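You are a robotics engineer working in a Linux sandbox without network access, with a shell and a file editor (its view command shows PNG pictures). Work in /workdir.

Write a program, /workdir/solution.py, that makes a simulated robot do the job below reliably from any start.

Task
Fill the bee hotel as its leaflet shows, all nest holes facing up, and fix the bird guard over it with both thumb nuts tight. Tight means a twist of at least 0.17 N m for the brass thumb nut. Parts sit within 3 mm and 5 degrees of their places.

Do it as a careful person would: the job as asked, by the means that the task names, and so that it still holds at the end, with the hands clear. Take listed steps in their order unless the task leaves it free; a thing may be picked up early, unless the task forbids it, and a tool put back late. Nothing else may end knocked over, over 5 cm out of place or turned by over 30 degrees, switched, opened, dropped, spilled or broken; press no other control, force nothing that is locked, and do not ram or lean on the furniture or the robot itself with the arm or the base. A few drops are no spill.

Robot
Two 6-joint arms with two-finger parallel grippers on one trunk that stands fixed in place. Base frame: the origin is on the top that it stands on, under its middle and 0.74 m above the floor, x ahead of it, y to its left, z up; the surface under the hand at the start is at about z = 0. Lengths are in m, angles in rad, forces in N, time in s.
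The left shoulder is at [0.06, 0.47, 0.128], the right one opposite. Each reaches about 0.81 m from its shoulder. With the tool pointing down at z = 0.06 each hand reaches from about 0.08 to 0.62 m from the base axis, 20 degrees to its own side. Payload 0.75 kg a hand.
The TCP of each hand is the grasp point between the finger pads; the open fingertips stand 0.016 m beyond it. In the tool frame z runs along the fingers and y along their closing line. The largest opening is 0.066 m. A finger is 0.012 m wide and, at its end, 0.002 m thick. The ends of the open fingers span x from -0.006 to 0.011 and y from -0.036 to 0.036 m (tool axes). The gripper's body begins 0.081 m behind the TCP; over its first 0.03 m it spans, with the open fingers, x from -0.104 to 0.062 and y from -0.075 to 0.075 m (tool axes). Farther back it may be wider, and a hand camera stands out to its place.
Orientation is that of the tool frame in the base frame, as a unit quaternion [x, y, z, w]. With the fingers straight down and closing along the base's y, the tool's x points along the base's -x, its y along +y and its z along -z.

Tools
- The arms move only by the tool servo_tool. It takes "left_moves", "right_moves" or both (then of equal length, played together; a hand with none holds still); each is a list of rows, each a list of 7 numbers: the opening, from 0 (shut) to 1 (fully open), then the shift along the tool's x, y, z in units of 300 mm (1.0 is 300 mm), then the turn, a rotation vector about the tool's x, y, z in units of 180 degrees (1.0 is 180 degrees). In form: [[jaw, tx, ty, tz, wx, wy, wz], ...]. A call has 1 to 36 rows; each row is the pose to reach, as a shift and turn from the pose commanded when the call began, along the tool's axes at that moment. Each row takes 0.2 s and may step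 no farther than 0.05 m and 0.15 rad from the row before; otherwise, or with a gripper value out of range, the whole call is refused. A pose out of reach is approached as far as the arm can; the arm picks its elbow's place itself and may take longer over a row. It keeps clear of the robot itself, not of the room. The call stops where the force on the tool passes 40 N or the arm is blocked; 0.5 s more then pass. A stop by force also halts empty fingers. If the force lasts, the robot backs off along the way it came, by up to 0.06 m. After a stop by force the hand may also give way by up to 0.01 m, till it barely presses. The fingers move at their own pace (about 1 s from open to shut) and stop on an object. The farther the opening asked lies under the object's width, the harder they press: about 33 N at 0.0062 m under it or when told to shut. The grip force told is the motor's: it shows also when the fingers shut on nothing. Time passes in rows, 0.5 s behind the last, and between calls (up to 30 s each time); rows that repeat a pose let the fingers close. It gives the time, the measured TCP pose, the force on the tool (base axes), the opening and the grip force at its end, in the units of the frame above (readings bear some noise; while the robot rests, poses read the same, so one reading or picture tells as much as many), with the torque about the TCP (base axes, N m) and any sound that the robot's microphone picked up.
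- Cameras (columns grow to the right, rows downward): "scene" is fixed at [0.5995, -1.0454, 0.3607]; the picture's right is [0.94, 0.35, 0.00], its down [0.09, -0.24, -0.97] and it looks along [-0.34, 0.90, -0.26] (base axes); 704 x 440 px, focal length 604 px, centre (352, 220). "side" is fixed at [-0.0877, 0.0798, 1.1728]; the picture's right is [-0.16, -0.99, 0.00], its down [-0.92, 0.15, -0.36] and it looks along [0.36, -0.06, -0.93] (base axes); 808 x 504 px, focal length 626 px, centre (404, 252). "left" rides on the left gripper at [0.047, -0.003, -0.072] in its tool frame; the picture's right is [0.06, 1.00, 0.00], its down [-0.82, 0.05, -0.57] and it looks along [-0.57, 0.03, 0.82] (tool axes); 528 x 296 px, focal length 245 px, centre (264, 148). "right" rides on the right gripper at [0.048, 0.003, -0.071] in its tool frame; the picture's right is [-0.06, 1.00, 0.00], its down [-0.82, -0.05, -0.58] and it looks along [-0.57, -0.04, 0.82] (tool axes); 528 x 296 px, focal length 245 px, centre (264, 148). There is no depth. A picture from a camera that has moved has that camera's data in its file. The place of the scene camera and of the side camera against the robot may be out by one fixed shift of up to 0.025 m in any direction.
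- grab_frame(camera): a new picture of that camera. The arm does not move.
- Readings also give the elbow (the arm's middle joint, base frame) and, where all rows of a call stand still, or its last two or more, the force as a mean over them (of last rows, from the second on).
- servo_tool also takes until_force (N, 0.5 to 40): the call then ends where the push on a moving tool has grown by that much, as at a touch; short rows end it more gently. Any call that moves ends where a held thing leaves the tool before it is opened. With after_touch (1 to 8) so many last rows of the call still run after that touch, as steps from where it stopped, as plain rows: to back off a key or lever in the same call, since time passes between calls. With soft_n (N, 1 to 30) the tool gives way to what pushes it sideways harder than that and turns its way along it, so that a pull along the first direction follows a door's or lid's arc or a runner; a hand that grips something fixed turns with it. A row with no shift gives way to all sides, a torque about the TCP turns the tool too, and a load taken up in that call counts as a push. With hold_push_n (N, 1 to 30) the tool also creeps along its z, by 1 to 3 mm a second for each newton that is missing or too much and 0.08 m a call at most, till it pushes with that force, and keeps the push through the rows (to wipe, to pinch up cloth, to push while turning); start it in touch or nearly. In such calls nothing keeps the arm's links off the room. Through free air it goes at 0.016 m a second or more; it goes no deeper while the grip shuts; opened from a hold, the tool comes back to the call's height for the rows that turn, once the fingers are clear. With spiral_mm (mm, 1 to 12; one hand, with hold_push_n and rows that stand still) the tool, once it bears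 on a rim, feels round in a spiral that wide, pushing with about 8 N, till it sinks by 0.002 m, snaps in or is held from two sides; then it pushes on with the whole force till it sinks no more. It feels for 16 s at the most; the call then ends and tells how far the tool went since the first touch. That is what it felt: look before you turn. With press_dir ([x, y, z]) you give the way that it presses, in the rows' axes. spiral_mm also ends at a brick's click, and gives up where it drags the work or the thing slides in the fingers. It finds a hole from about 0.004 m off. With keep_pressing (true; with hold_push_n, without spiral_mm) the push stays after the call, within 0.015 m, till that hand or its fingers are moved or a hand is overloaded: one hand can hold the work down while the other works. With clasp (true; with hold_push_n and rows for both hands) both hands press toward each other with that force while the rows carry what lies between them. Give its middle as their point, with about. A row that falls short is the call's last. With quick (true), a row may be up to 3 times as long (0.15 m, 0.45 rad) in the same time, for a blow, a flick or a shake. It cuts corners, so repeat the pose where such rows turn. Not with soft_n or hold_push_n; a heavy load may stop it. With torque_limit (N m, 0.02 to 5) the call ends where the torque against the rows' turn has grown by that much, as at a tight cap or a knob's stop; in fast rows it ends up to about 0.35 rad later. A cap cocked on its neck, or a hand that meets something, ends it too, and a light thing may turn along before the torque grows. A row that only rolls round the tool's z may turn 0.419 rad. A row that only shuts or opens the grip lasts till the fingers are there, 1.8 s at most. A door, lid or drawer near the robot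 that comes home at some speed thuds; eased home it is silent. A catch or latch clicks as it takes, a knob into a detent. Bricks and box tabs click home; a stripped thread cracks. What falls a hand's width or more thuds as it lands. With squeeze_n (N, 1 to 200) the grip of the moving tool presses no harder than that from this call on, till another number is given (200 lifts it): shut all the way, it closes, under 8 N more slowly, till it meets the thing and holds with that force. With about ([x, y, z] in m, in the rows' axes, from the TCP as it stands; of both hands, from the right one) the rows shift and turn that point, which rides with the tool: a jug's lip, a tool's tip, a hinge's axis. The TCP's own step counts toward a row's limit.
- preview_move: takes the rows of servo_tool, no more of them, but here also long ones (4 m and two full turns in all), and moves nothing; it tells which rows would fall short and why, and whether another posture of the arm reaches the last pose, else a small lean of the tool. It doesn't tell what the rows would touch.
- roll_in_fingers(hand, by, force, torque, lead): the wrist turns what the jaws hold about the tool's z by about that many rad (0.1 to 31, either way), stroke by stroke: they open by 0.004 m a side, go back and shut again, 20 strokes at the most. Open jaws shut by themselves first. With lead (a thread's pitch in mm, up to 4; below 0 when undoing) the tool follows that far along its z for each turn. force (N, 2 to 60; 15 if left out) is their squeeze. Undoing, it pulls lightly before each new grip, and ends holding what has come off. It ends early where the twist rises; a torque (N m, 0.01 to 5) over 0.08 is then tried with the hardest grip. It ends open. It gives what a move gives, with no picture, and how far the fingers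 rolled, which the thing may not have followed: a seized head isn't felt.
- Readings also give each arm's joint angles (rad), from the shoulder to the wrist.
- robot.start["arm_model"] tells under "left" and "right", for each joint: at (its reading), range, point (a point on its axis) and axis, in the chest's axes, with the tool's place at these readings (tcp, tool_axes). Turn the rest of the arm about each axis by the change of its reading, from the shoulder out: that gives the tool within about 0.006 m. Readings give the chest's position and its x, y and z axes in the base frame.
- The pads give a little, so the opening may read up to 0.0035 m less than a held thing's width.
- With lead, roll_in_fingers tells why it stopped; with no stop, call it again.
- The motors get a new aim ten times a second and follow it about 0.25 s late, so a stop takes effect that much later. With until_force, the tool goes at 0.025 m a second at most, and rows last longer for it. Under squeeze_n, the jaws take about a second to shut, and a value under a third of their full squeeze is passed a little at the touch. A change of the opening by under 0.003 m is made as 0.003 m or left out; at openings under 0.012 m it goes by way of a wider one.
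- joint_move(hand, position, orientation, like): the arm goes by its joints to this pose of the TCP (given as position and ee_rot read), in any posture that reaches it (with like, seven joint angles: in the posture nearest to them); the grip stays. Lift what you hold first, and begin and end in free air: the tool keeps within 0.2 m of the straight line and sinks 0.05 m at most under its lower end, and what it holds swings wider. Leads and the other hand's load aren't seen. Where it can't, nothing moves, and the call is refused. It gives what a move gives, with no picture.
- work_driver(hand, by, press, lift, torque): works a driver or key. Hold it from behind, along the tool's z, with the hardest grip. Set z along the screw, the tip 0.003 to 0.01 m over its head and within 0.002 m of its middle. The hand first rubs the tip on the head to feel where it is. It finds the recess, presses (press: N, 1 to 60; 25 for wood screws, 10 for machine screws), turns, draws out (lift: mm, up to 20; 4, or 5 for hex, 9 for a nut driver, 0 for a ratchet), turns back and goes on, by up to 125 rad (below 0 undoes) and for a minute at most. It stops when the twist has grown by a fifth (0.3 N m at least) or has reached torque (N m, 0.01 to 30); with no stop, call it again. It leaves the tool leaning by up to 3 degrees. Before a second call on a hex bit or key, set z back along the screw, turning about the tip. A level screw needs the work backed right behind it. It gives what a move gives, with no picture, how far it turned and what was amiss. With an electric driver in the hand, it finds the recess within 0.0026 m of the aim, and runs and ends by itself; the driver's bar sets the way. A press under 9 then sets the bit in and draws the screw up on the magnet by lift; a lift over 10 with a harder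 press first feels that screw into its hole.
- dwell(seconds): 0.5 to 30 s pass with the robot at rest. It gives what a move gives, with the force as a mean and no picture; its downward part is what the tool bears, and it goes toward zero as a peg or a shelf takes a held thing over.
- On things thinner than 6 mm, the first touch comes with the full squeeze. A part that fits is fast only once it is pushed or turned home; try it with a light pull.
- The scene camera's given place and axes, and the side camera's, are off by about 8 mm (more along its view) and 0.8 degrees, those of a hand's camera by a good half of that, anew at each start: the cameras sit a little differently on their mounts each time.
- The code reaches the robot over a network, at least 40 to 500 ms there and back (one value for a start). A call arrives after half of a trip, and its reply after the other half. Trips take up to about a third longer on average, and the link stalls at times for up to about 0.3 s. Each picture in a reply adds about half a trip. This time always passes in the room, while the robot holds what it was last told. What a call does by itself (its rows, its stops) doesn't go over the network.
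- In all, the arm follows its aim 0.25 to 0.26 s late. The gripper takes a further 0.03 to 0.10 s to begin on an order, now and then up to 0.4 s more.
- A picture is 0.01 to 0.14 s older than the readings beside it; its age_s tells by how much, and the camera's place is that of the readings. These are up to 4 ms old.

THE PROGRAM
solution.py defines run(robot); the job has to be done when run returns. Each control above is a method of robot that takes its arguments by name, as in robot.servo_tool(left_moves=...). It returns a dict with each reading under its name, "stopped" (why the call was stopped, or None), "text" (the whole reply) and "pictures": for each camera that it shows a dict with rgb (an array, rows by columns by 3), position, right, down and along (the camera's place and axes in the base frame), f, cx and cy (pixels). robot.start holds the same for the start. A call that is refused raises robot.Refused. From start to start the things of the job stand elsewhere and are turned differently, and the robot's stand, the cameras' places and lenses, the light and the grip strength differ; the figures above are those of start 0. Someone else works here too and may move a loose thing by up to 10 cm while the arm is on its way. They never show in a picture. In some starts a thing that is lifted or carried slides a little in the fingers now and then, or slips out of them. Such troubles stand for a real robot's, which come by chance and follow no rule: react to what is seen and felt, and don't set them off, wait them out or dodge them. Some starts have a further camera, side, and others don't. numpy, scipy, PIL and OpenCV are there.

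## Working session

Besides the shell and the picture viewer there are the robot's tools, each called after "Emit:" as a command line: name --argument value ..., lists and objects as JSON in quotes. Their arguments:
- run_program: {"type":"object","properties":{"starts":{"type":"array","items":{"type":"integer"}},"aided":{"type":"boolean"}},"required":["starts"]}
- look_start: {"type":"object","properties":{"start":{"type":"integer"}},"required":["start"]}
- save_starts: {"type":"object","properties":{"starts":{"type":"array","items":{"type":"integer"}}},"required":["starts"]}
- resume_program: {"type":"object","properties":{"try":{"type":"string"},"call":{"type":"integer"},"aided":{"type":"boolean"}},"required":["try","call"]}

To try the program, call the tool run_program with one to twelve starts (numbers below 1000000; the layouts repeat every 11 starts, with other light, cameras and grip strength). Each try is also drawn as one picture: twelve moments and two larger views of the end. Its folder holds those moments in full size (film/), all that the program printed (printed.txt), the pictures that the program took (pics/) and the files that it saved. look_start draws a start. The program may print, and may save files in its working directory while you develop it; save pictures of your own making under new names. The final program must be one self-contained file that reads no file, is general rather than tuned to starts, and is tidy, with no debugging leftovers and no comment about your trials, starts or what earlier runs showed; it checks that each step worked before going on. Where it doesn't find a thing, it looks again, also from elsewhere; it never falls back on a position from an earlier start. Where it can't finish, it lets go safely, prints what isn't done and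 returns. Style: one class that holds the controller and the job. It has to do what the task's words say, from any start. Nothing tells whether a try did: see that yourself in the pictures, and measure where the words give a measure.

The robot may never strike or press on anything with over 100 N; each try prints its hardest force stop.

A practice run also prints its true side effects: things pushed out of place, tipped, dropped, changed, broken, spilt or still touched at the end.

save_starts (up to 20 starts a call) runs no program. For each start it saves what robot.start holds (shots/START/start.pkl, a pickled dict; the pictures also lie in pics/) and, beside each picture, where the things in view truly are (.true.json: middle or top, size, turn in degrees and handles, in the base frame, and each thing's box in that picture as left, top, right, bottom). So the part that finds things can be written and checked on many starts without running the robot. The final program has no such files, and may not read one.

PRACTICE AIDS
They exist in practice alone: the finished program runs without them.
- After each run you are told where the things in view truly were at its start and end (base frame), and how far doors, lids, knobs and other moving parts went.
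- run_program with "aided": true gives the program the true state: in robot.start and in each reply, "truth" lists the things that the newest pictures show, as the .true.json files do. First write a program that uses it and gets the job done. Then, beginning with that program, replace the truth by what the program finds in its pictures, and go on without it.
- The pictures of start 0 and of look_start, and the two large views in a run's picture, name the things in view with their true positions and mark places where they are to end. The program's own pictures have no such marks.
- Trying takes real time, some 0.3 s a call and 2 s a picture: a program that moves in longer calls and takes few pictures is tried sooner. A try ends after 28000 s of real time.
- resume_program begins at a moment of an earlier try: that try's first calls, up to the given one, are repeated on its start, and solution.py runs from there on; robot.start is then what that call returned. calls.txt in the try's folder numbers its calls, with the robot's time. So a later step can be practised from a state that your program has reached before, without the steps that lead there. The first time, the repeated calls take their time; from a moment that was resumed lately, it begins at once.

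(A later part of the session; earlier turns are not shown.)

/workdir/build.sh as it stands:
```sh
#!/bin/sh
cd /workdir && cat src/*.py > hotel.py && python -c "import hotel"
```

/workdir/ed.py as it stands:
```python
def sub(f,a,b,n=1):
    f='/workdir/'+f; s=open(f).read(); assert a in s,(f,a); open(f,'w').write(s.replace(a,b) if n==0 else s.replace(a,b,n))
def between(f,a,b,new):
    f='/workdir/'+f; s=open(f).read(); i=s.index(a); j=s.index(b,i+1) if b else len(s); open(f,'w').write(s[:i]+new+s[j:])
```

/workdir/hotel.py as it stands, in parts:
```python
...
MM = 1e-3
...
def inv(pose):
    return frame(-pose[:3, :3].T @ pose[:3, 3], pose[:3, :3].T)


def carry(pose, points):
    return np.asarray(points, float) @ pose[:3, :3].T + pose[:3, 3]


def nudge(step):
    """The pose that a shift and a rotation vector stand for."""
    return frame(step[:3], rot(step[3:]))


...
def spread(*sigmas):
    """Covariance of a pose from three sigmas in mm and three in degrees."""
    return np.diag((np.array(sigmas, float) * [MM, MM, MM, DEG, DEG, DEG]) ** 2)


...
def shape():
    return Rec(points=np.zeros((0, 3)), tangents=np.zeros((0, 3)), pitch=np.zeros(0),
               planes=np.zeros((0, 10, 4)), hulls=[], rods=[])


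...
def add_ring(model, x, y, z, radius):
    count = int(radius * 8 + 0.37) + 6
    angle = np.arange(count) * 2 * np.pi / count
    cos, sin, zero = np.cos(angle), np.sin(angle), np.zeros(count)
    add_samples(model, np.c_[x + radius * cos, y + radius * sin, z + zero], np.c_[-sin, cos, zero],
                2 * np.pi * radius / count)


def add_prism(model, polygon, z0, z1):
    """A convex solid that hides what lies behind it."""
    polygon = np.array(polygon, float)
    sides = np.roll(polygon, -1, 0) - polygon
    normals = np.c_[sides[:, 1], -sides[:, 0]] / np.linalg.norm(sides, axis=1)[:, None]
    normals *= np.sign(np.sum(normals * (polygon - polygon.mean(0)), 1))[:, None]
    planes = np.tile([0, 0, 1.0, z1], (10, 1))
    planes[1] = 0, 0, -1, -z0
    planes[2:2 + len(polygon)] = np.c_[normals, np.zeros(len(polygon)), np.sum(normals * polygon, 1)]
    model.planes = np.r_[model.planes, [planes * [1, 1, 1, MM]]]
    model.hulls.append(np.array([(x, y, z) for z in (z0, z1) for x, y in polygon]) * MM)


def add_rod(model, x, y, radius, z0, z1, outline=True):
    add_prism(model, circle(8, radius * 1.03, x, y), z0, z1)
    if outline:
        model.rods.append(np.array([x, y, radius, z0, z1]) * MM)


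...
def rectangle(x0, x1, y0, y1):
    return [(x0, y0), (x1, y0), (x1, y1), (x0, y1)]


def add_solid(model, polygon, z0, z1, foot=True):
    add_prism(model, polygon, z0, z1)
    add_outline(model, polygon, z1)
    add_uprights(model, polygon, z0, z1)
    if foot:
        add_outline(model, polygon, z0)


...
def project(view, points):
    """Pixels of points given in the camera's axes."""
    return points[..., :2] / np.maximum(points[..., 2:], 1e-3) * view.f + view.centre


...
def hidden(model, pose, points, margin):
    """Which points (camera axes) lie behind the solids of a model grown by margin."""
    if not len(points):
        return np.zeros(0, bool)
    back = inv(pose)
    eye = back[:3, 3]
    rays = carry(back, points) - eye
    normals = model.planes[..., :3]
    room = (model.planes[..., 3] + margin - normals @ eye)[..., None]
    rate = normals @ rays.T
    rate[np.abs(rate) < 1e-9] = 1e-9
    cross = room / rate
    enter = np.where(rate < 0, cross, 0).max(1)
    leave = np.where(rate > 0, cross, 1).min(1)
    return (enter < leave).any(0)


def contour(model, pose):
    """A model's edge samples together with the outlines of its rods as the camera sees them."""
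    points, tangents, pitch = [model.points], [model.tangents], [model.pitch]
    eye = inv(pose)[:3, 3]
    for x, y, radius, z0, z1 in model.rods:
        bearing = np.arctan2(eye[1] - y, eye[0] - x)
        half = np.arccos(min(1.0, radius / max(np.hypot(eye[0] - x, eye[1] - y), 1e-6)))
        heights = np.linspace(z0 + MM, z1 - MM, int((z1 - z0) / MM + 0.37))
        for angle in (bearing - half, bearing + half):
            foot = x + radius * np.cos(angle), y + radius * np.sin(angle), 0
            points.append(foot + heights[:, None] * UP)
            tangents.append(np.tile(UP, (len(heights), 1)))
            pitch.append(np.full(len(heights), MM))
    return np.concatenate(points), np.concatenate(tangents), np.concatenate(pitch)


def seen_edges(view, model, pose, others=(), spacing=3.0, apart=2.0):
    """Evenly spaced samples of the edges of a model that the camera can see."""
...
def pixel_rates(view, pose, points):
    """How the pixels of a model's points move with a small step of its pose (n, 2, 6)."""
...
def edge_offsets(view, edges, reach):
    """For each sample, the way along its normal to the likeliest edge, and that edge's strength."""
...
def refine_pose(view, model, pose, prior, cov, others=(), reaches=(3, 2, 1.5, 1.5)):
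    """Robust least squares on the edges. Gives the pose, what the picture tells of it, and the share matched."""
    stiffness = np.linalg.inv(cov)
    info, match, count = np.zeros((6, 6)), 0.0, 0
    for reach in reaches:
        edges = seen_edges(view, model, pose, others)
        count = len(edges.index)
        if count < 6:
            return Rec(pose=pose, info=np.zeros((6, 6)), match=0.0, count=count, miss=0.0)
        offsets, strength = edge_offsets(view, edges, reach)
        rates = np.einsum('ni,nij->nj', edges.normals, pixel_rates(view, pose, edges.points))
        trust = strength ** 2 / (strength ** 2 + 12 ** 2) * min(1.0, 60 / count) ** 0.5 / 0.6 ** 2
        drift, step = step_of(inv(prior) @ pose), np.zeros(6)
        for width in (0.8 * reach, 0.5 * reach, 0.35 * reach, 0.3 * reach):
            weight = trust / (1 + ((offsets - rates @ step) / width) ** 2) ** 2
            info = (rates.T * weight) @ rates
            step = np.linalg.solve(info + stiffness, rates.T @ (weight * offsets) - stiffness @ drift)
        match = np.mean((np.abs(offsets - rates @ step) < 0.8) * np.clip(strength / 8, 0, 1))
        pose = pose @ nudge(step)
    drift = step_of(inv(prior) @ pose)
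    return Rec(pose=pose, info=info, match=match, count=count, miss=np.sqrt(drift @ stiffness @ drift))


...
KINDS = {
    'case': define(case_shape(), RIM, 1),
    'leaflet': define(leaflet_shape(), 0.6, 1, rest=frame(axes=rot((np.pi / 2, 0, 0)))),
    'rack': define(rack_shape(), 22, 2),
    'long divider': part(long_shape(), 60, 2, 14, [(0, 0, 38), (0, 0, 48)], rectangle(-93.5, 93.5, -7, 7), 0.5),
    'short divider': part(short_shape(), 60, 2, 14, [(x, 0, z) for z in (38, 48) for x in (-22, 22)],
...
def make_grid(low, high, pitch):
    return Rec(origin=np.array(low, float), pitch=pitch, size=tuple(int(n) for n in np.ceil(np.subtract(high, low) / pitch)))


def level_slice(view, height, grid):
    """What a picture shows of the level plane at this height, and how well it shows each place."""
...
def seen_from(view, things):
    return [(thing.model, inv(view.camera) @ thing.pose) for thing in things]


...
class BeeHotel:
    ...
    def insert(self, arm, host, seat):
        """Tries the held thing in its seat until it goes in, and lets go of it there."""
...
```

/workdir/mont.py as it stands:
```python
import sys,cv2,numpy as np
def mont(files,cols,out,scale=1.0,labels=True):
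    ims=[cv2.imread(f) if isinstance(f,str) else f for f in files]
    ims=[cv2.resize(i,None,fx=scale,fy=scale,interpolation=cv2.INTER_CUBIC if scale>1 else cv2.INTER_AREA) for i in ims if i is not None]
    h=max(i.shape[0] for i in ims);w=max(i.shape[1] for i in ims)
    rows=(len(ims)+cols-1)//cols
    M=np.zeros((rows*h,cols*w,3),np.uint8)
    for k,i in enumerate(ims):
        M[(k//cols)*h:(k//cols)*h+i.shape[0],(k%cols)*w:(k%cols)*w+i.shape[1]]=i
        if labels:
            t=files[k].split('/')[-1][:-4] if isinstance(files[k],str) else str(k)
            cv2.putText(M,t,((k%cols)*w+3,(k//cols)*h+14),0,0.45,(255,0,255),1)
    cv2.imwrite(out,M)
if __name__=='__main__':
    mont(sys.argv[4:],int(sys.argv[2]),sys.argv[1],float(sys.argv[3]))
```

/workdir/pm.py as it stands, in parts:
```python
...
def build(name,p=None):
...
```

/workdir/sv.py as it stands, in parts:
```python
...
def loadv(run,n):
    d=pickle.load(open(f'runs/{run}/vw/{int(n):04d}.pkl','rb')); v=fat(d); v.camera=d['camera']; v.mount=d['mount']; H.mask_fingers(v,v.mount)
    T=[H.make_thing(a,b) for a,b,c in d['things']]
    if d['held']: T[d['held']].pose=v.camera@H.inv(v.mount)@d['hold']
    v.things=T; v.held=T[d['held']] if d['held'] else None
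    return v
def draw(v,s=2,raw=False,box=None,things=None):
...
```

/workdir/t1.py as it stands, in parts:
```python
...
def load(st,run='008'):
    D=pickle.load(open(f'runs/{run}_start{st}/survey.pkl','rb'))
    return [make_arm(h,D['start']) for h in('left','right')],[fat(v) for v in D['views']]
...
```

Emit:
run_program --starts '[5,8,1]'

```text
start 5: the program ran to its end; ended at 1667 s after 951 calls; force stops 0; side effects: none; picture: runs/011_start5/film.png
truly, at the start (base frame, m): bee hotel case middle [0.266, 0.047, 0.069], turned 6.0 degrees; long divider middle [0.25, 0.341, 0.03], turned -85.0 degrees; short divider middle [0.407, -0.165, 0.03], turned -122.0 degrees; short divider middle [0.341, -0.319, 0.03], turned -72.0 degrees; drilled oak block middle [0.233, -0.368, 0.04], turned -5.0 degrees; tube holder middle [0.495, -0.132, 0.038], turned 28.0 degrees; drilled birch log middle [0.674, -0.132, 0.04], turned -141.0 degrees; bamboo bundle middle [0.456, 0.103, 0.04], turned 85.0 degrees; drilled blue block middle [0.39, -0.456, 0.04], turned 180.0 degrees; reed bundle middle [0.525, -0.317, 0.04], turned -10.0 degrees; card nest tube middle [0.271, -0.166, 0.047], turned -92.0 degrees; card nest tube middle [0.27, -0.208, 0.047], turned -92.0 degrees; card nest tube middle [0.269, -0.25, 0.047], turned -92.0 degrees; card nest tube middle [0.268, -0.292, 0.047], turned -92.0 degrees; lacewing loft middle [0.325, 0.296, 0.042], turned -95.0 degrees; bird guard middle [0.445, 0.309, 0.01], turned -91.0 degrees
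truly, at the end (base frame, m): bee hotel case middle [0.265, 0.048, 0.069], turned 5.0 degrees; long divider middle [0.268, 0.01, 0.042], turned -174.0 degrees; short divider middle [0.236, 0.006, 0.042], turned -85.0 degrees; short divider middle [0.3, 0.012, 0.042], turned -85.0 degrees; drilled oak block middle [0.207, -0.03, 0.052], turned 5.0 degrees; tube holder middle [0.27, -0.022, 0.05], turned 95.0 degrees; drilled birch log middle [0.334, -0.015, 0.052], turned -52.0 degrees; bamboo bundle middle [0.202, 0.035, 0.052], turned 64.0 degrees; drilled blue block middle [0.266, 0.041, 0.052], turned -84.0 degrees; reed bundle middle [0.329, 0.047, 0.052], turned 4.0 degrees; card nest tube middle [0.283, -0.033, 0.07], turned -86.0 degrees; card nest tube middle [0.259, -0.035, 0.07], turned -82.0 degrees; card nest tube middle [0.257, -0.01, 0.07], turned -68.0 degrees; card nest tube middle [0.282, -0.008, 0.07], turned -69.0 degrees; lacewing loft middle [0.258, 0.115, 0.054], turned 5.0 degrees; bird guard middle [0.268, 0.009, 0.126], turned -175.0 degrees

start 8: the program ran to its end; ended at 1143 s after 675 calls; force stops 0; side effects: none; picture: runs/011_start8/film.png
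truly, at the start (base frame, m): bee hotel case middle [0.36, 0.009, 0.069], turned -90.0 degrees; long divider middle [0.187, 0.16, 0.03], turned -94.0 degrees; short divider middle [0.306, -0.215, 0.03], turned -92.0 degrees; short divider middle [0.341, -0.397, 0.03], turned -114.0 degrees; drilled oak block middle [0.626, -0.176, 0.04], turned -152.0 degrees; tube holder middle [0.679, -0.307, 0.038], turned 43.0 degrees; drilled birch log middle [0.095, -0.135, 0.04], turned 0.0 degrees; bamboo bundle middle [0.462, -0.328, 0.04], turned 74.0 degrees; drilled blue block middle [0.53, -0.14, 0.04], turned 167.0 degrees; reed bundle middle [0.539, -0.351, 0.04], turned 89.0 degrees; card nest tube middle [0.249, -0.195, 0.047], turned -85.0 degrees; card nest tube middle [0.252, -0.237, 0.047], turned -85.0 degrees; card nest tube middle [0.256, -0.279, 0.047], turned -85.0 degrees; card nest tube middle [0.26, -0.321, 0.047], turned -85.0 degrees; lacewing loft middle [0.097, 0.165, 0.042], turned 93.0 degrees; bird guard middle [0.402, 0.317, 0.01], turned 116.0 degrees
truly, at the end (base frame, m): bee hotel case middle [0.36, 0.009, 0.069], turned -90.0 degrees; long divider middle [0.321, 0.009, 0.042], turned -90.0 degrees; short divider middle [0.321, -0.024, 0.042], turned 0.0 degrees; short divider middle [0.321, 0.041, 0.042], turned 0.0 degrees; drilled oak block middle [0.289, 0.072, 0.052], turned -90.0 degrees; tube holder middle [0.289, 0.009, 0.05], turned 88.0 degrees; drilled birch log middle [0.288, -0.056, 0.052], turned -31.0 degrees; bamboo bundle middle [0.353, 0.074, 0.052], turned 91.0 degrees; drilled blue block middle [0.352, 0.009, 0.052], turned -180.0 degrees; reed bundle middle [0.354, -0.056, 0.052], turned 149.0 degrees; card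 nest tube middle [0.302, 0.021, 0.07], turned -75.0 degrees; card nest tube middle [0.277, 0.022, 0.07], turned -74.0 degrees; card nest tube middle [0.276, -0.003, 0.07], turned -60.0 degrees; card nest tube middle [0.301, -0.004, 0.07], turned -63.0 degrees; lacewing loft middle [0.427, 0.009, 0.054], turned -90.0 degrees; bird guard middle [0.321, 0.008, 0.126], turned 90.0 degrees

start 1: the program ran to its end; ended at 4229 s after 2573 calls; force stops 12, the hardest at 42 N; side effects: none; picture: runs/011_start1/film.png
truly, at the start (base frame, m): bee hotel case middle [0.249, 0.12, 0.069], turned 180.0 degrees; long divider middle [0.228, 0.367, 0.03], turned -81.0 degrees; short divider middle [0.36, -0.15, 0.03], turned -92.0 degrees; short divider middle [0.271, -0.306, 0.03], turned -127.0 degrees; drilled oak block middle [0.628, -0.198, 0.04], turned -6.0 degrees; tube holder middle [0.463, -0.416, 0.038], turned 155.0 degrees; drilled birch log middle [0.466, 0.05, 0.04], turned -83.0 degrees; bamboo bundle middle [0.534, -0.194, 0.04], turned -74.0 degrees; drilled blue block middle [0.435, -0.077, 0.04], turned 27.0 degrees; reed bundle middle [0.467, -0.295, 0.04], turned 62.0 degrees; card nest tube middle [0.265, -0.035, 0.047], turned -93.0 degrees; card nest tube middle [0.263, -0.077, 0.047], turned -93.0 degrees; card nest tube middle [0.261, -0.119, 0.047], turned -93.0 degrees; card nest tube middle [0.258, -0.161, 0.047], turned -93.0 degrees; lacewing loft middle [0.327, 0.407, 0.042], turned -92.0 degrees; bird guard middle [0.447, 0.38, 0.01], turned -85.0 degrees
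truly, at the end (base frame, m): bee hotel case middle [0.254, 0.112, 0.069], turned 178.0 degrees; long divider middle [0.255, 0.151, 0.042], turned 178.0 degrees; short divider middle [0.222, 0.152, 0.042], turned -92.0 degrees; short divider middle [0.287, 0.15, 0.042], turned -92.0 degrees; drilled oak block middle [0.319, 0.181, 0.052], turned 88.0 degrees; tube holder middle [0.256, 0.184, 0.05], turned -92.0 degrees; drilled birch log middle [0.191, 0.185, 0.052], turned -123.0 degrees; bamboo bundle middle [0.319, 0.117, 0.052], turned 0.0 degrees; drilled blue block middle [0.254, 0.12, 0.052], turned -2.0 degrees; reed bundle middle [0.189, 0.122, 0.052], turned 122.0 degrees; card nest tube middle [0.269, 0.196, 0.07], turned -81.0 degrees; card nest tube middle [0.244, 0.197, 0.07], turned -58.0 degrees; card nest tube middle [0.243, 0.172, 0.07], turned -86.0 degrees; card nest tube middle [0.268, 0.171, 0.07], turned -103.0 degrees; lacewing loft middle [0.252, 0.043, 0.054], turned 178.0 degrees; bird guard middle [0.434, 0.4, 0.01], turned -85.0 degrees
Traceback (most recent call last):
  File "solution.py", line 14, in run
    B.save(14); B.fit_in('guard',B.case,seat(0,0,0,POST))
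                ~~~~~~~~^^^^^^^^^^^^^^^^^^^^^^^^^^^^^^^^^
  File "/workdir/hotel.py", line 1577, in fit_in
    raise RuntimeError('the %s is not in its place' % name)
RuntimeError: the guard is not in its place
```

```bash
cd /workdir
cat > lg.py <<'EOF'
"""per-step summary of logs"""
import sys,re
for run in sys.argv[1:]:
    out=[];cur=None
    for l in open(f'runs/{run}/log.txt'):
        w=l.split()
        if len(w)<3: continue
        if w[2]=='STEP':
            m=re.search(r'STEP (.*) (left|right) lean (\d+)',l); cur=[f"{w[0]}:{m[1][:4].strip()}{m[2][0].upper()}{m[3]}"]; out.append(cur)
        elif cur is None: continue
        elif w[2]=='dipped': cur.append('.' if float(w[3])<-2.2 else 'x')
        elif w[2]=='BLOCKED': cur.append('B')
        elif w[2]=='bottom': cur.append('' if float(w[4])<max(float(w[3]),0)+4 else 'b')
        elif w[2]=='TROUBLE': cur.append(' [%s %s]'%(w[0],' '.join(w[3:])[:60]))
        elif w[2]=='STOPPED': cur.append('!')
        elif w[2]=='SEEK': cur.append(' <%s>'%' '.join(w[3:])[:60])
        elif w[2]=='NOTE': cur.append(' {%s}'%' '.join(w[3:])[:70])
        elif w[2]=='held':
            v=[float(x) for x in re.search(r'\[(.*)\]',l)[1].split()]
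            if abs(v[2])>4: cur.append('(s%.0f)'%v[2])
    print(run,' '.join(''.join(c) for c in out))
EOF
python lg.py 011_start5 011_start8 011_start1; awk '$1>=2080 && $1<2200' runs/011_start1/log.txt | head -0; grep -n 'CHECKPOINT 1[456]' runs/011_start*/log.txt
```

```text
011_start5 71:longL0. 104:shorR20. 138:shorR10. 172:loftL0. 208:bambL0. 239:blueR10. 272:reedR20. 303:oakR0. 333:tubeR10. 363:bircR35. 397:tubeR0.(s-5) 432:tubeR10(s-4). 467:tubeR10. 503:tubeR10(s-4)x.B. 554:guarL0.B.B.b.bxxxxxx.bxxxxxxx [744 the guard doesn't go in] 751:guarL0.B.B.b.bxxx.b.bx.bxxxx.
011_start8 71:longL10(s-7). 112:shorR20. 148:shorR20. 187:loftL20x. 233:bambR28. 264:blueR20! [276 the blue block slipped out of the fingers] <blue block [(np.float32(0.97), 0.78, array([-0., 0.]))]> 286:blueR20. 318:reedR10. 349:oakR28. 379:tubeR28(s-5). 409:bircR0. 439:tubeR10. 473:tubeR10. 513:tubeR10x.B(s4). 571:tubeR10x.B(s5). 625:guarL10.
011_start1 71:longL0x. 120:shorR28.b [165 the short divider has swung too far in the fingers] 172:shorR28. 204:shorR20. 243:loftL0. 278:bambR35 [287 the bamboo bundle is not where it was] <bamboo bundle [(np.float32(0.9), 0.94, array([-0.09, -0.02])> 295:bambR35. 327:blueL28. 362:reedR28. 395:oakR20 415:oakL0. 448:tubeR0 469:tubeL0. 500:bircL10. 532:tubeL10. 569:tubeL10. 604:tubeL20. 637:tubeL28.(s19)b. [678 there is no room for the fingers] 686:tubeL28.(s15)b(s-5)xx. [753 there is no room for the fingers] 761:tubeL28.(s21)b(s-9)x. [823 there is no room for the fingers] 831:tubeL28. 866:guarL0xxxxxxxxxxxxxx!xxxx [1041 the guard doesn't go in] 1049:guarL0xx.bxx!xxxxxxxxxxxxx [1277 the guard doesn't go in] 1286:guarL0xxxxxxxxxxxxx!xxxxx [1476 the guard doesn't go in] 1484:guarL0xxxxxxxxxxxxxxxxxx [1639 the guard doesn't go in] 1647:guarL0xxxxxxx!xxxxxxxx!xxx [1845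 the guard doesn't go in] 1854:guarL0xxxxxxxxxxxxxxxxxx [2032 the guard doesn't go in] 2039:guarL0xxxxxxxxxxxxxxxxxx [2227 the guard doesn't go in] 2235:guarL0xx!xx!x!xx!xx!xxx!xx!xxxx [2564 the guard doesn't go in]
runs/011_start1/log.txt:946:866 1465 CHECKPOINT 14 call 866
runs/011_start5/log.txt:609:554 982 CHECKPOINT 14 call 554
runs/011_start5/log.txt:1072:930 1615 CHECKPOINT 15 call 930
runs/011_start5/log.txt:1078:951 1667 CHECKPOINT 16 call 951
runs/011_start8/log.txt:691:625 1057 CHECKPOINT 14 call 625
runs/011_start8/log.txt:727:658 1104 CHECKPOINT 15 call 658
runs/011_start8/log.txt:734:675 1143 CHECKPOINT 16 call 675
```

```bash
cd /workdir && L(){ grep -v '~' runs/$1/log.txt | awk -v a=$2 -v b=$3 '$1>=a && $1<=b' | cut -c1-150; }; L 011_start8 625 658; L 011_start1 866 910;  L 011_start8 264 278
```

```text
625 1057   sight case match 0.98 n 433 [ 0.09 -0.01  0.3  -0.06 -0.06  0.  ]
625 1057   sight tube holder match 0.85 n 106 [ 0.21  0.44  0.12 -0.03 -0.06 -0.37]
625 1057   sight tube match 0.68 n 61 [ 0.31  0.18  9.41  0.12 -0.03 -0.  ]
625 1057 CHECKPOINT 14 call 625
625 1057 STEP guard left lean 10 cost 0.4 goal [0.32 0.01 0.12]
631 1070   sight guard match 0.71 n 267 [ 0.47  0.03  0.24  0.01  0.02 -0.24]
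634 1074   sight guard match 0.72 n 286 [0.96 0.28 0.97 0.47 0.04 0.29]
636 1078   approached 1 [ 0.19 -0.66  0.62] 0.66
637 1080   gripped 15.20 29.10
640 1081   held match 0.82/0.83 n 238 [ 0.22  0.09  1.44 -0.05 -0.8   0.08] gap 15.20
642 1087   held match 0.85/0.87 n 235 [-0.05  0.04 -0.04  0.19 -0.02  0.02] gap 15.20
642 1087   sight case match 0.98 n 108 [-1.26  0.84 -0.5  -0.2   0.12  0.1 ]
645 1088   held match 0.86/0.85 n 233 [-0.11  0.02 -0.05  0.11 -0.    0.01] gap 15.20
645 1088   sight case match 0.99 n 109 [-0.08 -0.06 -0.65 -0.21  0.14 -0.05]
648 1096   approached 3 [-0.21  0.18 -1.66] 0.35
651 1097   held match 0.80/0.81 n 207 [ 0.34  0.09 -0.08  0.36 -1.51 -0.1 ] gap 15.20
651 1097   dipped -5.04 [ 1.1   1.94  0.92 -2.48  0.08]
654 1101   held match 0.82/0.86 n 202 [ 0.78 -0.2  -1.23  0.04 -0.34 -0.04] gap 15.20
654 1101   bottom -1.50 1.21
658 1104   sight case match 0.98 n 122 [-0.87 -0.78  0.07 -0.05 -0.   -0.13]
658 1104   sight guard match 0.84 n 256 [ 0.21  0.18  3.16 -1.16 -0.99  0.1 ]
658 1104 CHECKPOINT 15 call 658
866 1465   sight case match 0.94 n 417 [-0.23 -0.34  0.14 -0.16 -0.    0.04]
866 1465   sight tube holder match 0.79 n 85 [ 0.93 -0.59 -0.02  0.41  0.29 -0.31]
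866 1465   sight tube match 0.66 n 59 [ 0.02 -0.18  9.74  0.02 -0.13  0.  ]
866 1465 CHECKPOINT 14 call 866
866 1465 STEP guard left lean 0 cost 0.1 goal [0.25 0.16 0.12]
872 1476   sight guard match 0.82 n 277 [-0.39  0.79  0.4  -0.1  -0.02 -0.02]
875 1482   sight guard match 0.76 n 329 [-0.16  0.05  0.87  0.18 -0.01  0.12]
878 1488   approached 2 [-0.17  0.36  0.14] 0.36
879 1489   gripped 15.50 20.20
881 1490   held match 0.79/0.79 n 286 [-0.19  0.02  2.17  0.45  1.1  -0.16] gap 15.50
884 1497   held match 0.81/0.81 n 289 [-0.05  0.19  0.32  0.5   0.11  0.04] gap 15.50
884 1497   sight case match 0.99 n 142 [ 0.16  1.8  -0.47 -0.36 -0.04  0.12]
886 1499   held match 0.76/0.78 n 290 [-0.28  0.13  0.22  0.38  0.04  0.01] gap 15.50
886 1499   sight case match 1.00 n 141 [-0.44 -0.08 -0.71 -0.28 -0.04 -0.12]
890 1508   approached 4 [-0.2  -0.04  1.36] 0.39
892 1509   held match 0.82/0.82 n 258 [-1.33  0.01 -0.06  0.24  5.78 -0.14] gap 15.50
892 1509   dipped 4.97 [-1.77  0.04  1.33  6.25  0.26]
895 1513   held match 0.80/0.79 n 265 [-0.16  0.08  0.09  0.26  0.19  0.03] gap 15.50
895 1513   sight case match 0.97 n 138 [ 0.12  0.24 -0.73 -0.35 -0.06  0.05]
897 1518   approached 2 [ 0.45 -0.1   1.48] 0.45
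899 1519   held match 0.81/0.81 n 259 [-0.44 -0.02 -0.02 -0.14  1.27 -0.01] gap 15.50
899 1519   dipped 4.82 [-0.38 -0.06 -0.15  0.79  0.1 ]
902 1522   held match 0.79/0.79 n 264 [-0.17  0.    0.03 -0.04 -0.2   0.01] gap 15.50
902 1522   sight case match 0.98 n 129 [ 0.32  0.36 -0.68 -0.35 -0.07 -0.  ]
905 1529   approached 3 [0.13 0.34 1.4 ] 0.44
907 1530   held match 0.80/0.80 n 260 [-0.47 -0.01 -0.06 -0.01  1.04 -0.08] gap 15.50
907 1530   dipped 4.42 [-0.37  0.1   0.15  0.65 -0.07]
910 1533   held match 0.81/0.82 n 257 [-0.05  0.   -0.01  0.   -0.1  -0.  ] gap 15.50
910 1533   sight case match 0.97 n 124 [ 0.01 -0.19 -0.7  -0.28 -0.11 -0.03]
264 460   sight case match 0.94 n 416 [ 0.47  0.1   0.36  0.02 -0.01 -0.09]
264 460   sight bamboo bundle match 0.56 n 220 [ 1.28  0.16  0.23  0.28 -0.34  0.45]
264 460 CHECKPOINT 5 call 264
264 460 STEP blue block right lean 20 cost 0.8 goal [0.35 0.01 0.01]
268 466   sight case match 0.97 n 62 [ 0.12 -0.44 -0.15 -0.03  0.02  0.11]
268 466   sight oak block match 0.97 n 149 [ 0.51 -0.6  -0.16 -0.01 -0.23 -0.08]
268 466   sight blue block match 0.96 n 224 [-0.41 -0.34  0.18 -0.24 -0.02 -0.28]
272 474   sight blue block match 0.85 n 268 [ 0.1   0.74  0.   -0.06  0.04  0.12]
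274 478   approached 1 [ 0.42 -0.55  0.13] 0.55
275 480   gripped 47.10 28.80
276 482 STOPPED stopped in row 5 (right hand): the held thing left the tool; the commanded pose is now the measured one
276 482 TROUBLE the blue block slipped out of the fingers
```

```bash
cd /workdir && ls runs/011_start8/vw | tail -14 | tr '\n' ' '; python sv.py 011_start8 $(ls runs/011_start8/vw | tail -14 | head -8 | sed 's/.pkl//' | tr '\n' ' ' | cut -d' ' -f1,2,4,5,6,7) -s 1.5
```

```text
0631.pkl 0634.pkl 0640.pkl 0642.pkl 0645.pkl 0651.pkl 0654.pkl 0658.pkl 0663.pkl 0665.pkl 0668.pkl 0671.pkl 0673.pkl 0675.pkl 
```

View /workdir/v/a.png

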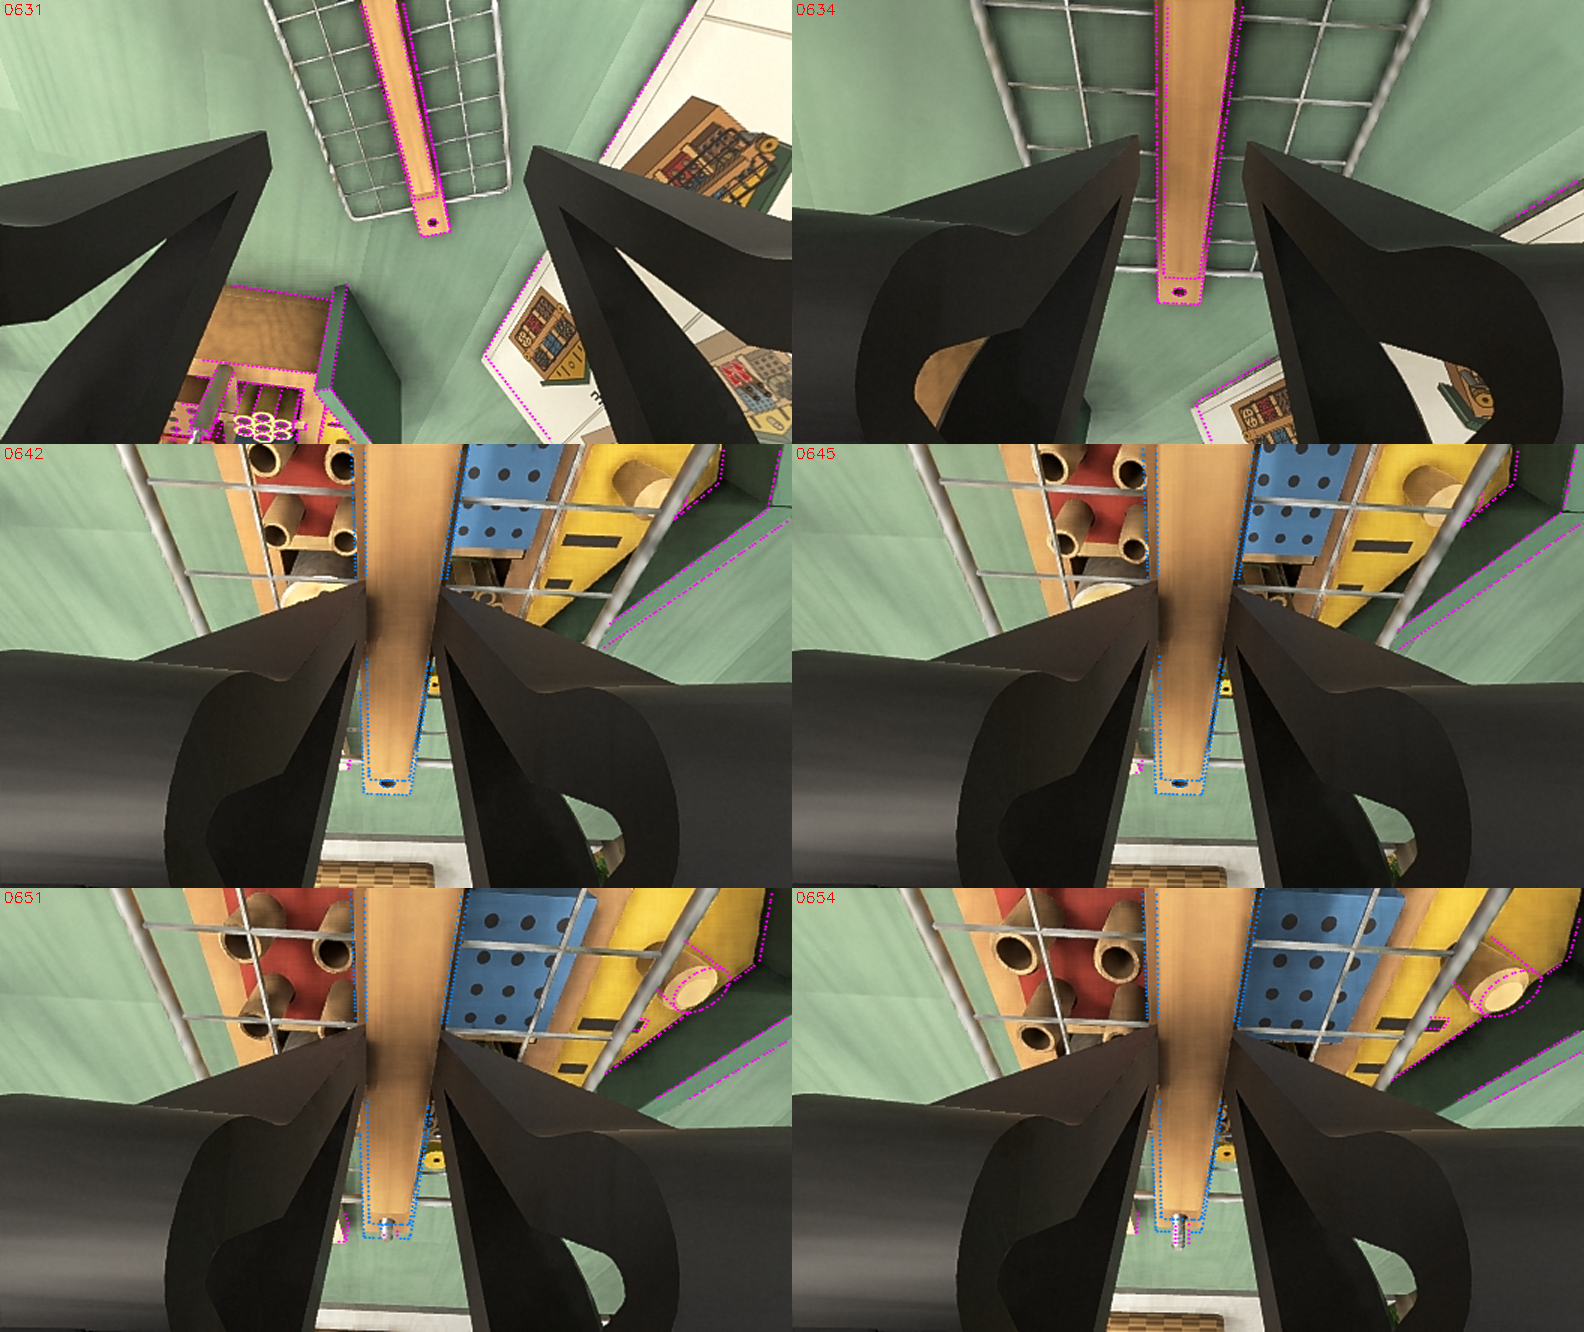

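```bash
cd /workdir && cat > rect.py <<'EOF'
from sv import *
from hotel import *
def rectify(v,pose,z,hx,hy,pitch):
    w=Rec(**vars(v)); w.camera=inv(pose)@v.camera
    im,_=level_slice(w,z*MM,make_grid((-hx*MM,-hy*MM),(hx*MM,hy*MM),pitch*MM)); im=im[:,:,::-1].astype(np.uint8).copy()
    for x in range(-hx//10*10+10,hx,10): cv2.line(im,(int((x+hx)/pitch),0),(int((x+hx)/pitch),8 if x%50 else 20),(0,0,255),1)
    for y in range(-hy//10*10+10,hy,10): cv2.line(im,(0,int((y+hy)/pitch)),(8 if y%50 else 20,int((y+hy)/pitch)),(0,0,255),1)
    return im[::-1]
def get(v,name,i=0): return [t for t in v.things if t.name==name][i]
if __name__=='__main__':
    ims=[]
    for run,n in(('011_start8',631),('011_start1',872)):
        v=loadv(run,n); ims.append(rectify(v,get(v,'guard').pose,1.5,120,70,1/3))
    row=[]
    for n in(663,665,668,671,673,675):
        v=loadv('011_start8',n); t=min((t for t in v.things if t.name=='nut'),key=lambda t:np.linalg.norm(t.pose[:3,3]-v.camera[:3,3])); u=project(v,carry(inv(v.camera),t.pose[:3,3]+[0,0,.005]))
        row.append(cv2.resize(draw(v,6,True,np.r_[u-20,u+20]),(240,240)))
    for n in sorted(glob.glob('runs/011_start5/vw/*'))[-6:]:
        v=loadv('011_start5',n[-8:-4]); t=min((t for t in v.things if t.name=='nut'),key=lambda t:np.linalg.norm(t.pose[:3,3]-v.camera[:3,3])); u=project(v,carry(inv(v.camera),t.pose[:3,3]+[0,0,.005]))
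        row.append(cv2.resize(draw(v,6,True,np.r_[u-20,u+20]),(240,240)))
    cv2.imwrite('v/a.png',np.vstack([np.hstack(ims)[:,:1440],np.hstack(row[:6]),np.hstack(row[6:])]))
EOF
python rect.py
```

```text
(no output)
```

View /workdir/v/a.png

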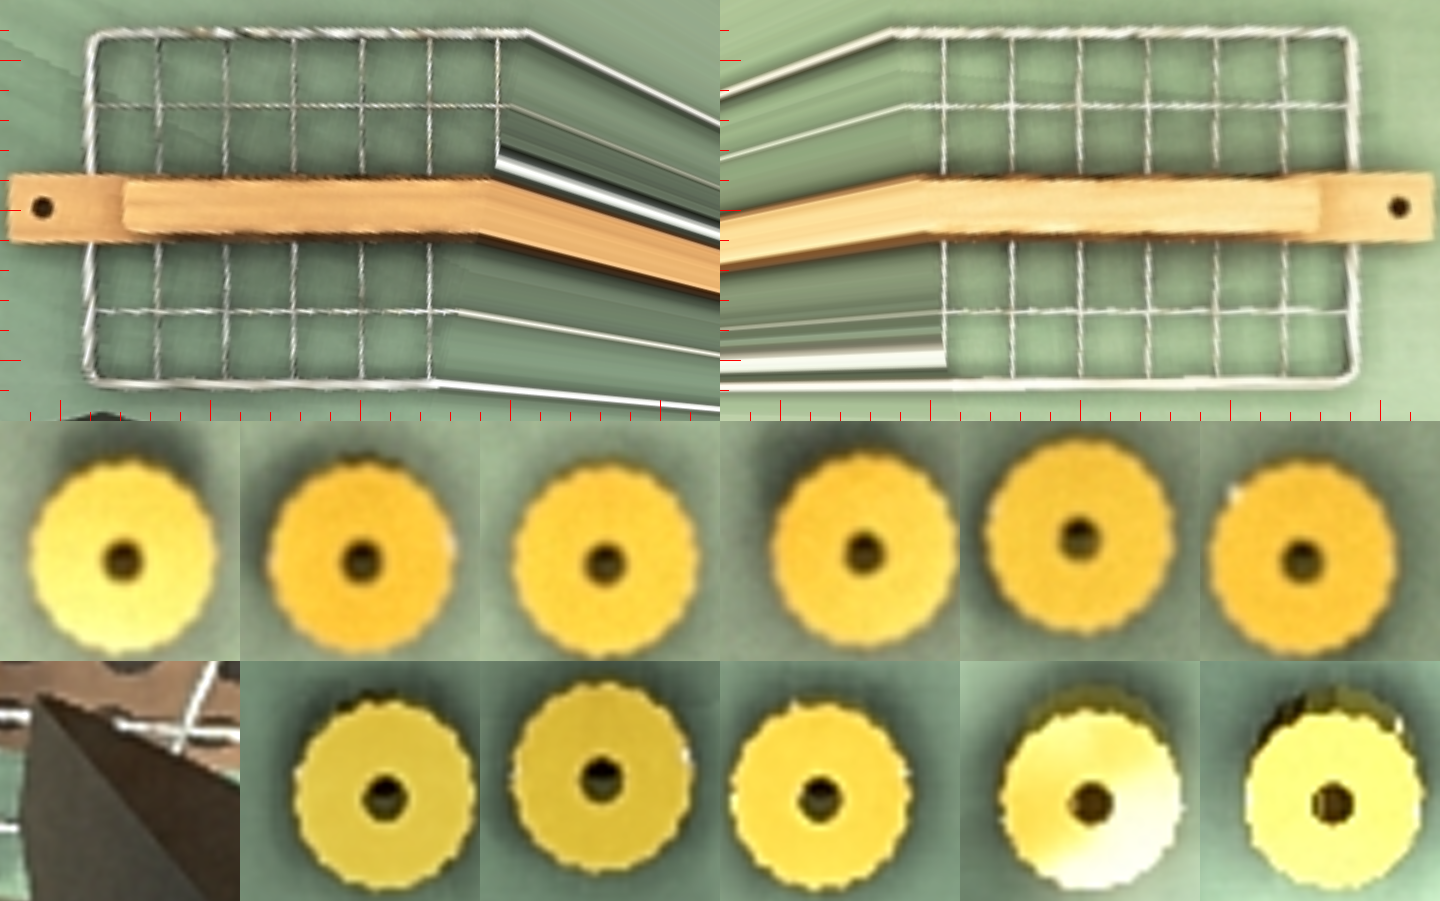

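```bash
cd /workdir && cat > /tmp/e2.py <<'EOF'
import sys; sys.path.insert(0,'/workdir')
from ed import *
sub('src/a_geo.py',"hulls=[], rods=[])","opaque=[], hulls=[], rods=[])")
sub('src/a_geo.py','''def add_prism(model, polygon, z0, z1):
    """A convex solid that hides what lies behind it."""''','''def add_prism(model, polygon, z0, z1, opaque=True):
    """A convex solid, which is in the way and as a rule hides what lies behind it."""''')
sub('src/a_geo.py',"    model.hulls.append(","    model.opaque.append(opaque)\n    model.hulls.append(")
sub('src/a_geo.py',"""        model.rods.append(np.array([x, y, radius, z0, z1]) * MM)
""","""        add_wire(model, (x, y, z0), (x, y, z1), radius)


def add_wire(model, start, end, radius):
    length = np.linalg.norm(np.subtract(end, start))
    along = np.subtract(end, start) / length
    axis = start + np.linspace(1, length - 1, int(length + 0.37))[:, None] * along
    model.rods.append((axis * MM, along, radius * MM))
""")
sub('src/a_geo.py',"""    normals = model.planes[..., :3]
    room = (model.planes[..., 3] + margin""","""    planes = model.planes[model.opaque]
    normals = planes[..., :3]
    room = (planes[..., 3] + margin""")
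between('src/a_geo.py',"    for x, y, radius, z0, z1 in model.rods:","    return np.concatenate(points), np","""    for axis, along, radius in model.rods:
        toward = eye - axis[0] - along * ((eye - axis[0]) @ along)
        distance = max(np.linalg.norm(toward), radius)
        toward, cos = toward / distance, radius / distance
        sideways = np.cross(along, toward) * np.sqrt(1 - cos ** 2)
        points += [axis + radius * (toward * cos + sideways), axis + radius * (toward * cos - sideways)]
        tangents.append(np.tile(along, (2 * len(axis), 1)))
        pitch.append(np.full(2 * len(axis), MM))
""")
EOF
python /tmp/e2.py && ./build.sh && cat > ms.py <<'EOF'
from sv import *
from hotel import *
import os
np.set_printoptions(linewidth=200,suppress=True,precision=2)
def gather(runs,name,held=False,near=0.33,done=None,most=40):
    """(view,pose,instance,others)"""
    out=[]
    for run in runs:
        for f in sorted(glob.glob(f'runs/{run}/vw/*.pkl')):
            d=pickle.load(open(f,'rb')); c=d['camera']
            for i,(n,P,S) in enumerate(d['things']):
                if n!=name or (d['held']==i)!=held: continue
                if held: P=c@inv(d['mount'])@d['hold']
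                elif done is not None and (P[2,3]>0.008)!=done: continue
                m=carry(inv(c)@P,[0,0,KINDS[n].level]); u=m[:2]/m[2]*245
                if 0<m[2]<near and abs(u[0])<230 and -150<u[1]<60: out.append((run,f[-8:-4],i))
    out=[out[int(k)] for k in np.linspace(0,len(out)-1,min(most,len(out)))]; R=[]
    for run,n,i in out:
        v=loadv(run,n); t=v.things[i]; v.tag=(run,n)
        R.append((v,t.pose,(run,i,n if held else tuple((t.pose[:3,3]*50).round())),seen_from(v,[u for u in v.things if u is not t and np.linalg.norm(u.pose[:2,3]-t.pose[:2,3])<.25])))
    return R
def measure(build,p,D,fixed=(),inst=(2,2,.4,.3,.3,3),noise=(.3,.3,.3,.05,.05,.05),reaches=(3,3,2,2,1.5,1.5,1.5)):
    p=dict(p); p0=dict(p); K=[k for k in p if k not in fixed]; n=len(K); I=list({d[2] for d in D}); base={d[2]:d[1] for d in D}
    N=n+6*len(I)+6*len(D); x=np.zeros(N); W=np.r_[[1/3**2]*n,np.tile(1/np.diag(spread(*inst)),len(I)),np.tile(1/np.diag(spread(*noise)),len(D))]
    for reach in reaches:
        m=build(Rec(**p)); ms=[build(Rec(**{**p,k:p[k]+1e-4})) for k in K]; Js=[];rs=[];ws=[];P=[];M=[]
        for j,(v,_,key,others) in enumerate(D):
            a=n+6*I.index(key); b=n+6*len(I)+6*j; T=inv(v.camera)@base[key]@nudge(x[a:a+6]+x[b:b+6]); P.append(T)
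            e=seen_edges(v,m,T,others,spacing=2)
            if len(e.index)<5: continue
            o,s=edge_offsets(v,e,reach); R=np.einsum('ni,nij->nj',e.normals,pixel_rates(v,T,e.points)); J=np.zeros((len(o),N)); J[:,a:a+6]=J[:,b:b+6]=R; c0=contour(m,T)[0]
            for q,mm in enumerate(ms):
                c=contour(mm,T)[0]
                if len(c)==len(c0): J[:,q]=np.sum(R[:,:3]*(c[e.index]-e.points),1)/1e-4
            Js.append(J);rs.append(o);ws.append(s**2/(s**2+144)); M.append(np.mean((abs(o)<.8)*np.clip(s/8,0,1)))
        J=np.concatenate(Js);r=np.concatenate(rs);w0=np.concatenate(ws); d=np.zeros(N)
        for wd in(reach*.8,reach*.5,reach*.3):
            w=w0/(1+((r-J@d)/wd)**2)**2; d=np.linalg.solve((J.T*w)@J+np.diag(W),J.T@(w*r)-W*x)
        x+=d
        for q,k in enumerate(K): p[k]=p0[k]+x[q]
    print({k:round(float(v),2) for k,v in p.items()},'views',len(D),'match %.2f min %.2f'%(np.mean(M),np.min(M)))
    return build(Rec(**p)),P
def show(m,P,D,idx,size=380,cols=4,out='v/a.png',raw=False):
    ims=[]
    for j in idx:
        v=D[j][0]; t=Rec(model=m,pose=v.camera@P[j]); u=project(v,carry(P[j],np.concatenate(m.hulls))); b=np.r_[np.maximum(u.min(0)-4,0),np.minimum(u.max(0)+4,v.size)]
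        ims.append(draw(v,size/(b[2:]-b[:2]).max(),raw,b,[t]))
    mont(ims,cols,out,labels=False)
RUNS=['011_start5','011_start8','011_start1']
EOF
cat > m1.py <<'EOF'
from ms import *
def guard(p):
    m=shape(); add_solid(m,rectangle(-p.L,p.L,-p.w,p.w),p.b,p.h); add_solid(m,rectangle(-p.hl,p.hl,-p.hw,p.hw),p.h,p.H,False)
    for s in(-1,1):
        add_ring(m,s*p.px,0,p.h,p.hr); add_wire(m,(-87,s*p.my,p.mz),(87,s*p.my,p.mz),p.fr); add_wire(m,(s*p.mx,-55,p.mz),(s*p.mx,55,p.mz),p.fr); add_wire(m,(-88,s*p.wy,p.mz),(88,s*p.wy,p.mz),p.wr)
    for k in range(-3,4): add_wire(m,(k*p.wx,-56,p.mz),(k*p.wx,56,p.mz),p.wr)
    return m
def nut(p):
    m=shape(); add_rod(m,0,0,p.R,p.b,p.H); add_ring(m,0,0,p.H,p.R); add_ring(m,0,0,p.H,p.r); return m
G=dict(L=114,w=11,b=0,h=6,hl=72.5,hw=7.5,H=19.5,px=103,hr=3.3,mx=90,my=58,mz=1.5,fr=1.5,wy=34.5,wx=22.5,wr=.7)
if __name__=='__main__':
    D=gather(RUNS,'guard',done=False,near=.3,most=24); m,P=measure(guard,G,D,['b'])
    D2=gather(RUNS,'guard',held=True,most=10); m,P2=measure(guard,G,D2,['b','L','w','mx','my','px','h'],inst=(2,1,2,2,3,1)); show(m,P2,D2,[1,7],700,2)
    D=gather(RUNS,'nut',near=.45,most=60); m,P=measure(nut,dict(R=12,H=10,r=2.5,b=3),D,['b'])
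    k=np.argsort([-np.hypot(*inv(T)[:2,3])/inv(T)[2,3]/np.linalg.norm(T[:3,3]) for T in P]); show(m,P,D,k[:12],230,6,'v/b.png',True)
    cv2.imwrite('v/a.png',np.vstack([cv2.imread('v/a.png')[:,:1380],cv2.imread('v/b.png')[:,:1380]]))
EOF
python m1.py
```

```text
{'L': 116.96, 'w': 11.14, 'b': 0.0, 'h': 3.7, 'hl': 70.71, 'hw': 7.78, 'H': 21.71, 'px': 105.77, 'hr': 3.15, 'mx': 90.32, 'my': 58.07, 'mz': 2.81, 'fr': 1.35, 'wy': 33.98, 'wx': 22.55, 'wr': 0.51} views 24 match 0.71 min 0.29
{'L': 114.0, 'w': 11.0, 'b': 0.0, 'h': 6.0, 'hl': 79.82, 'hw': 8.11, 'H': 15.84, 'px': 103.0, 'hr': 3.35, 'mx': 90.0, 'my': 58.0, 'mz': 2.38, 'fr': 1.93, 'wy': 34.31, 'wx': 22.61, 'wr': 0.42} views 10 match 0.70 min 0.55
{'R': 12.76, 'H': 13.75, 'r': 2.82, 'b': 3.0} views 60 match 0.85 min 0.09
```

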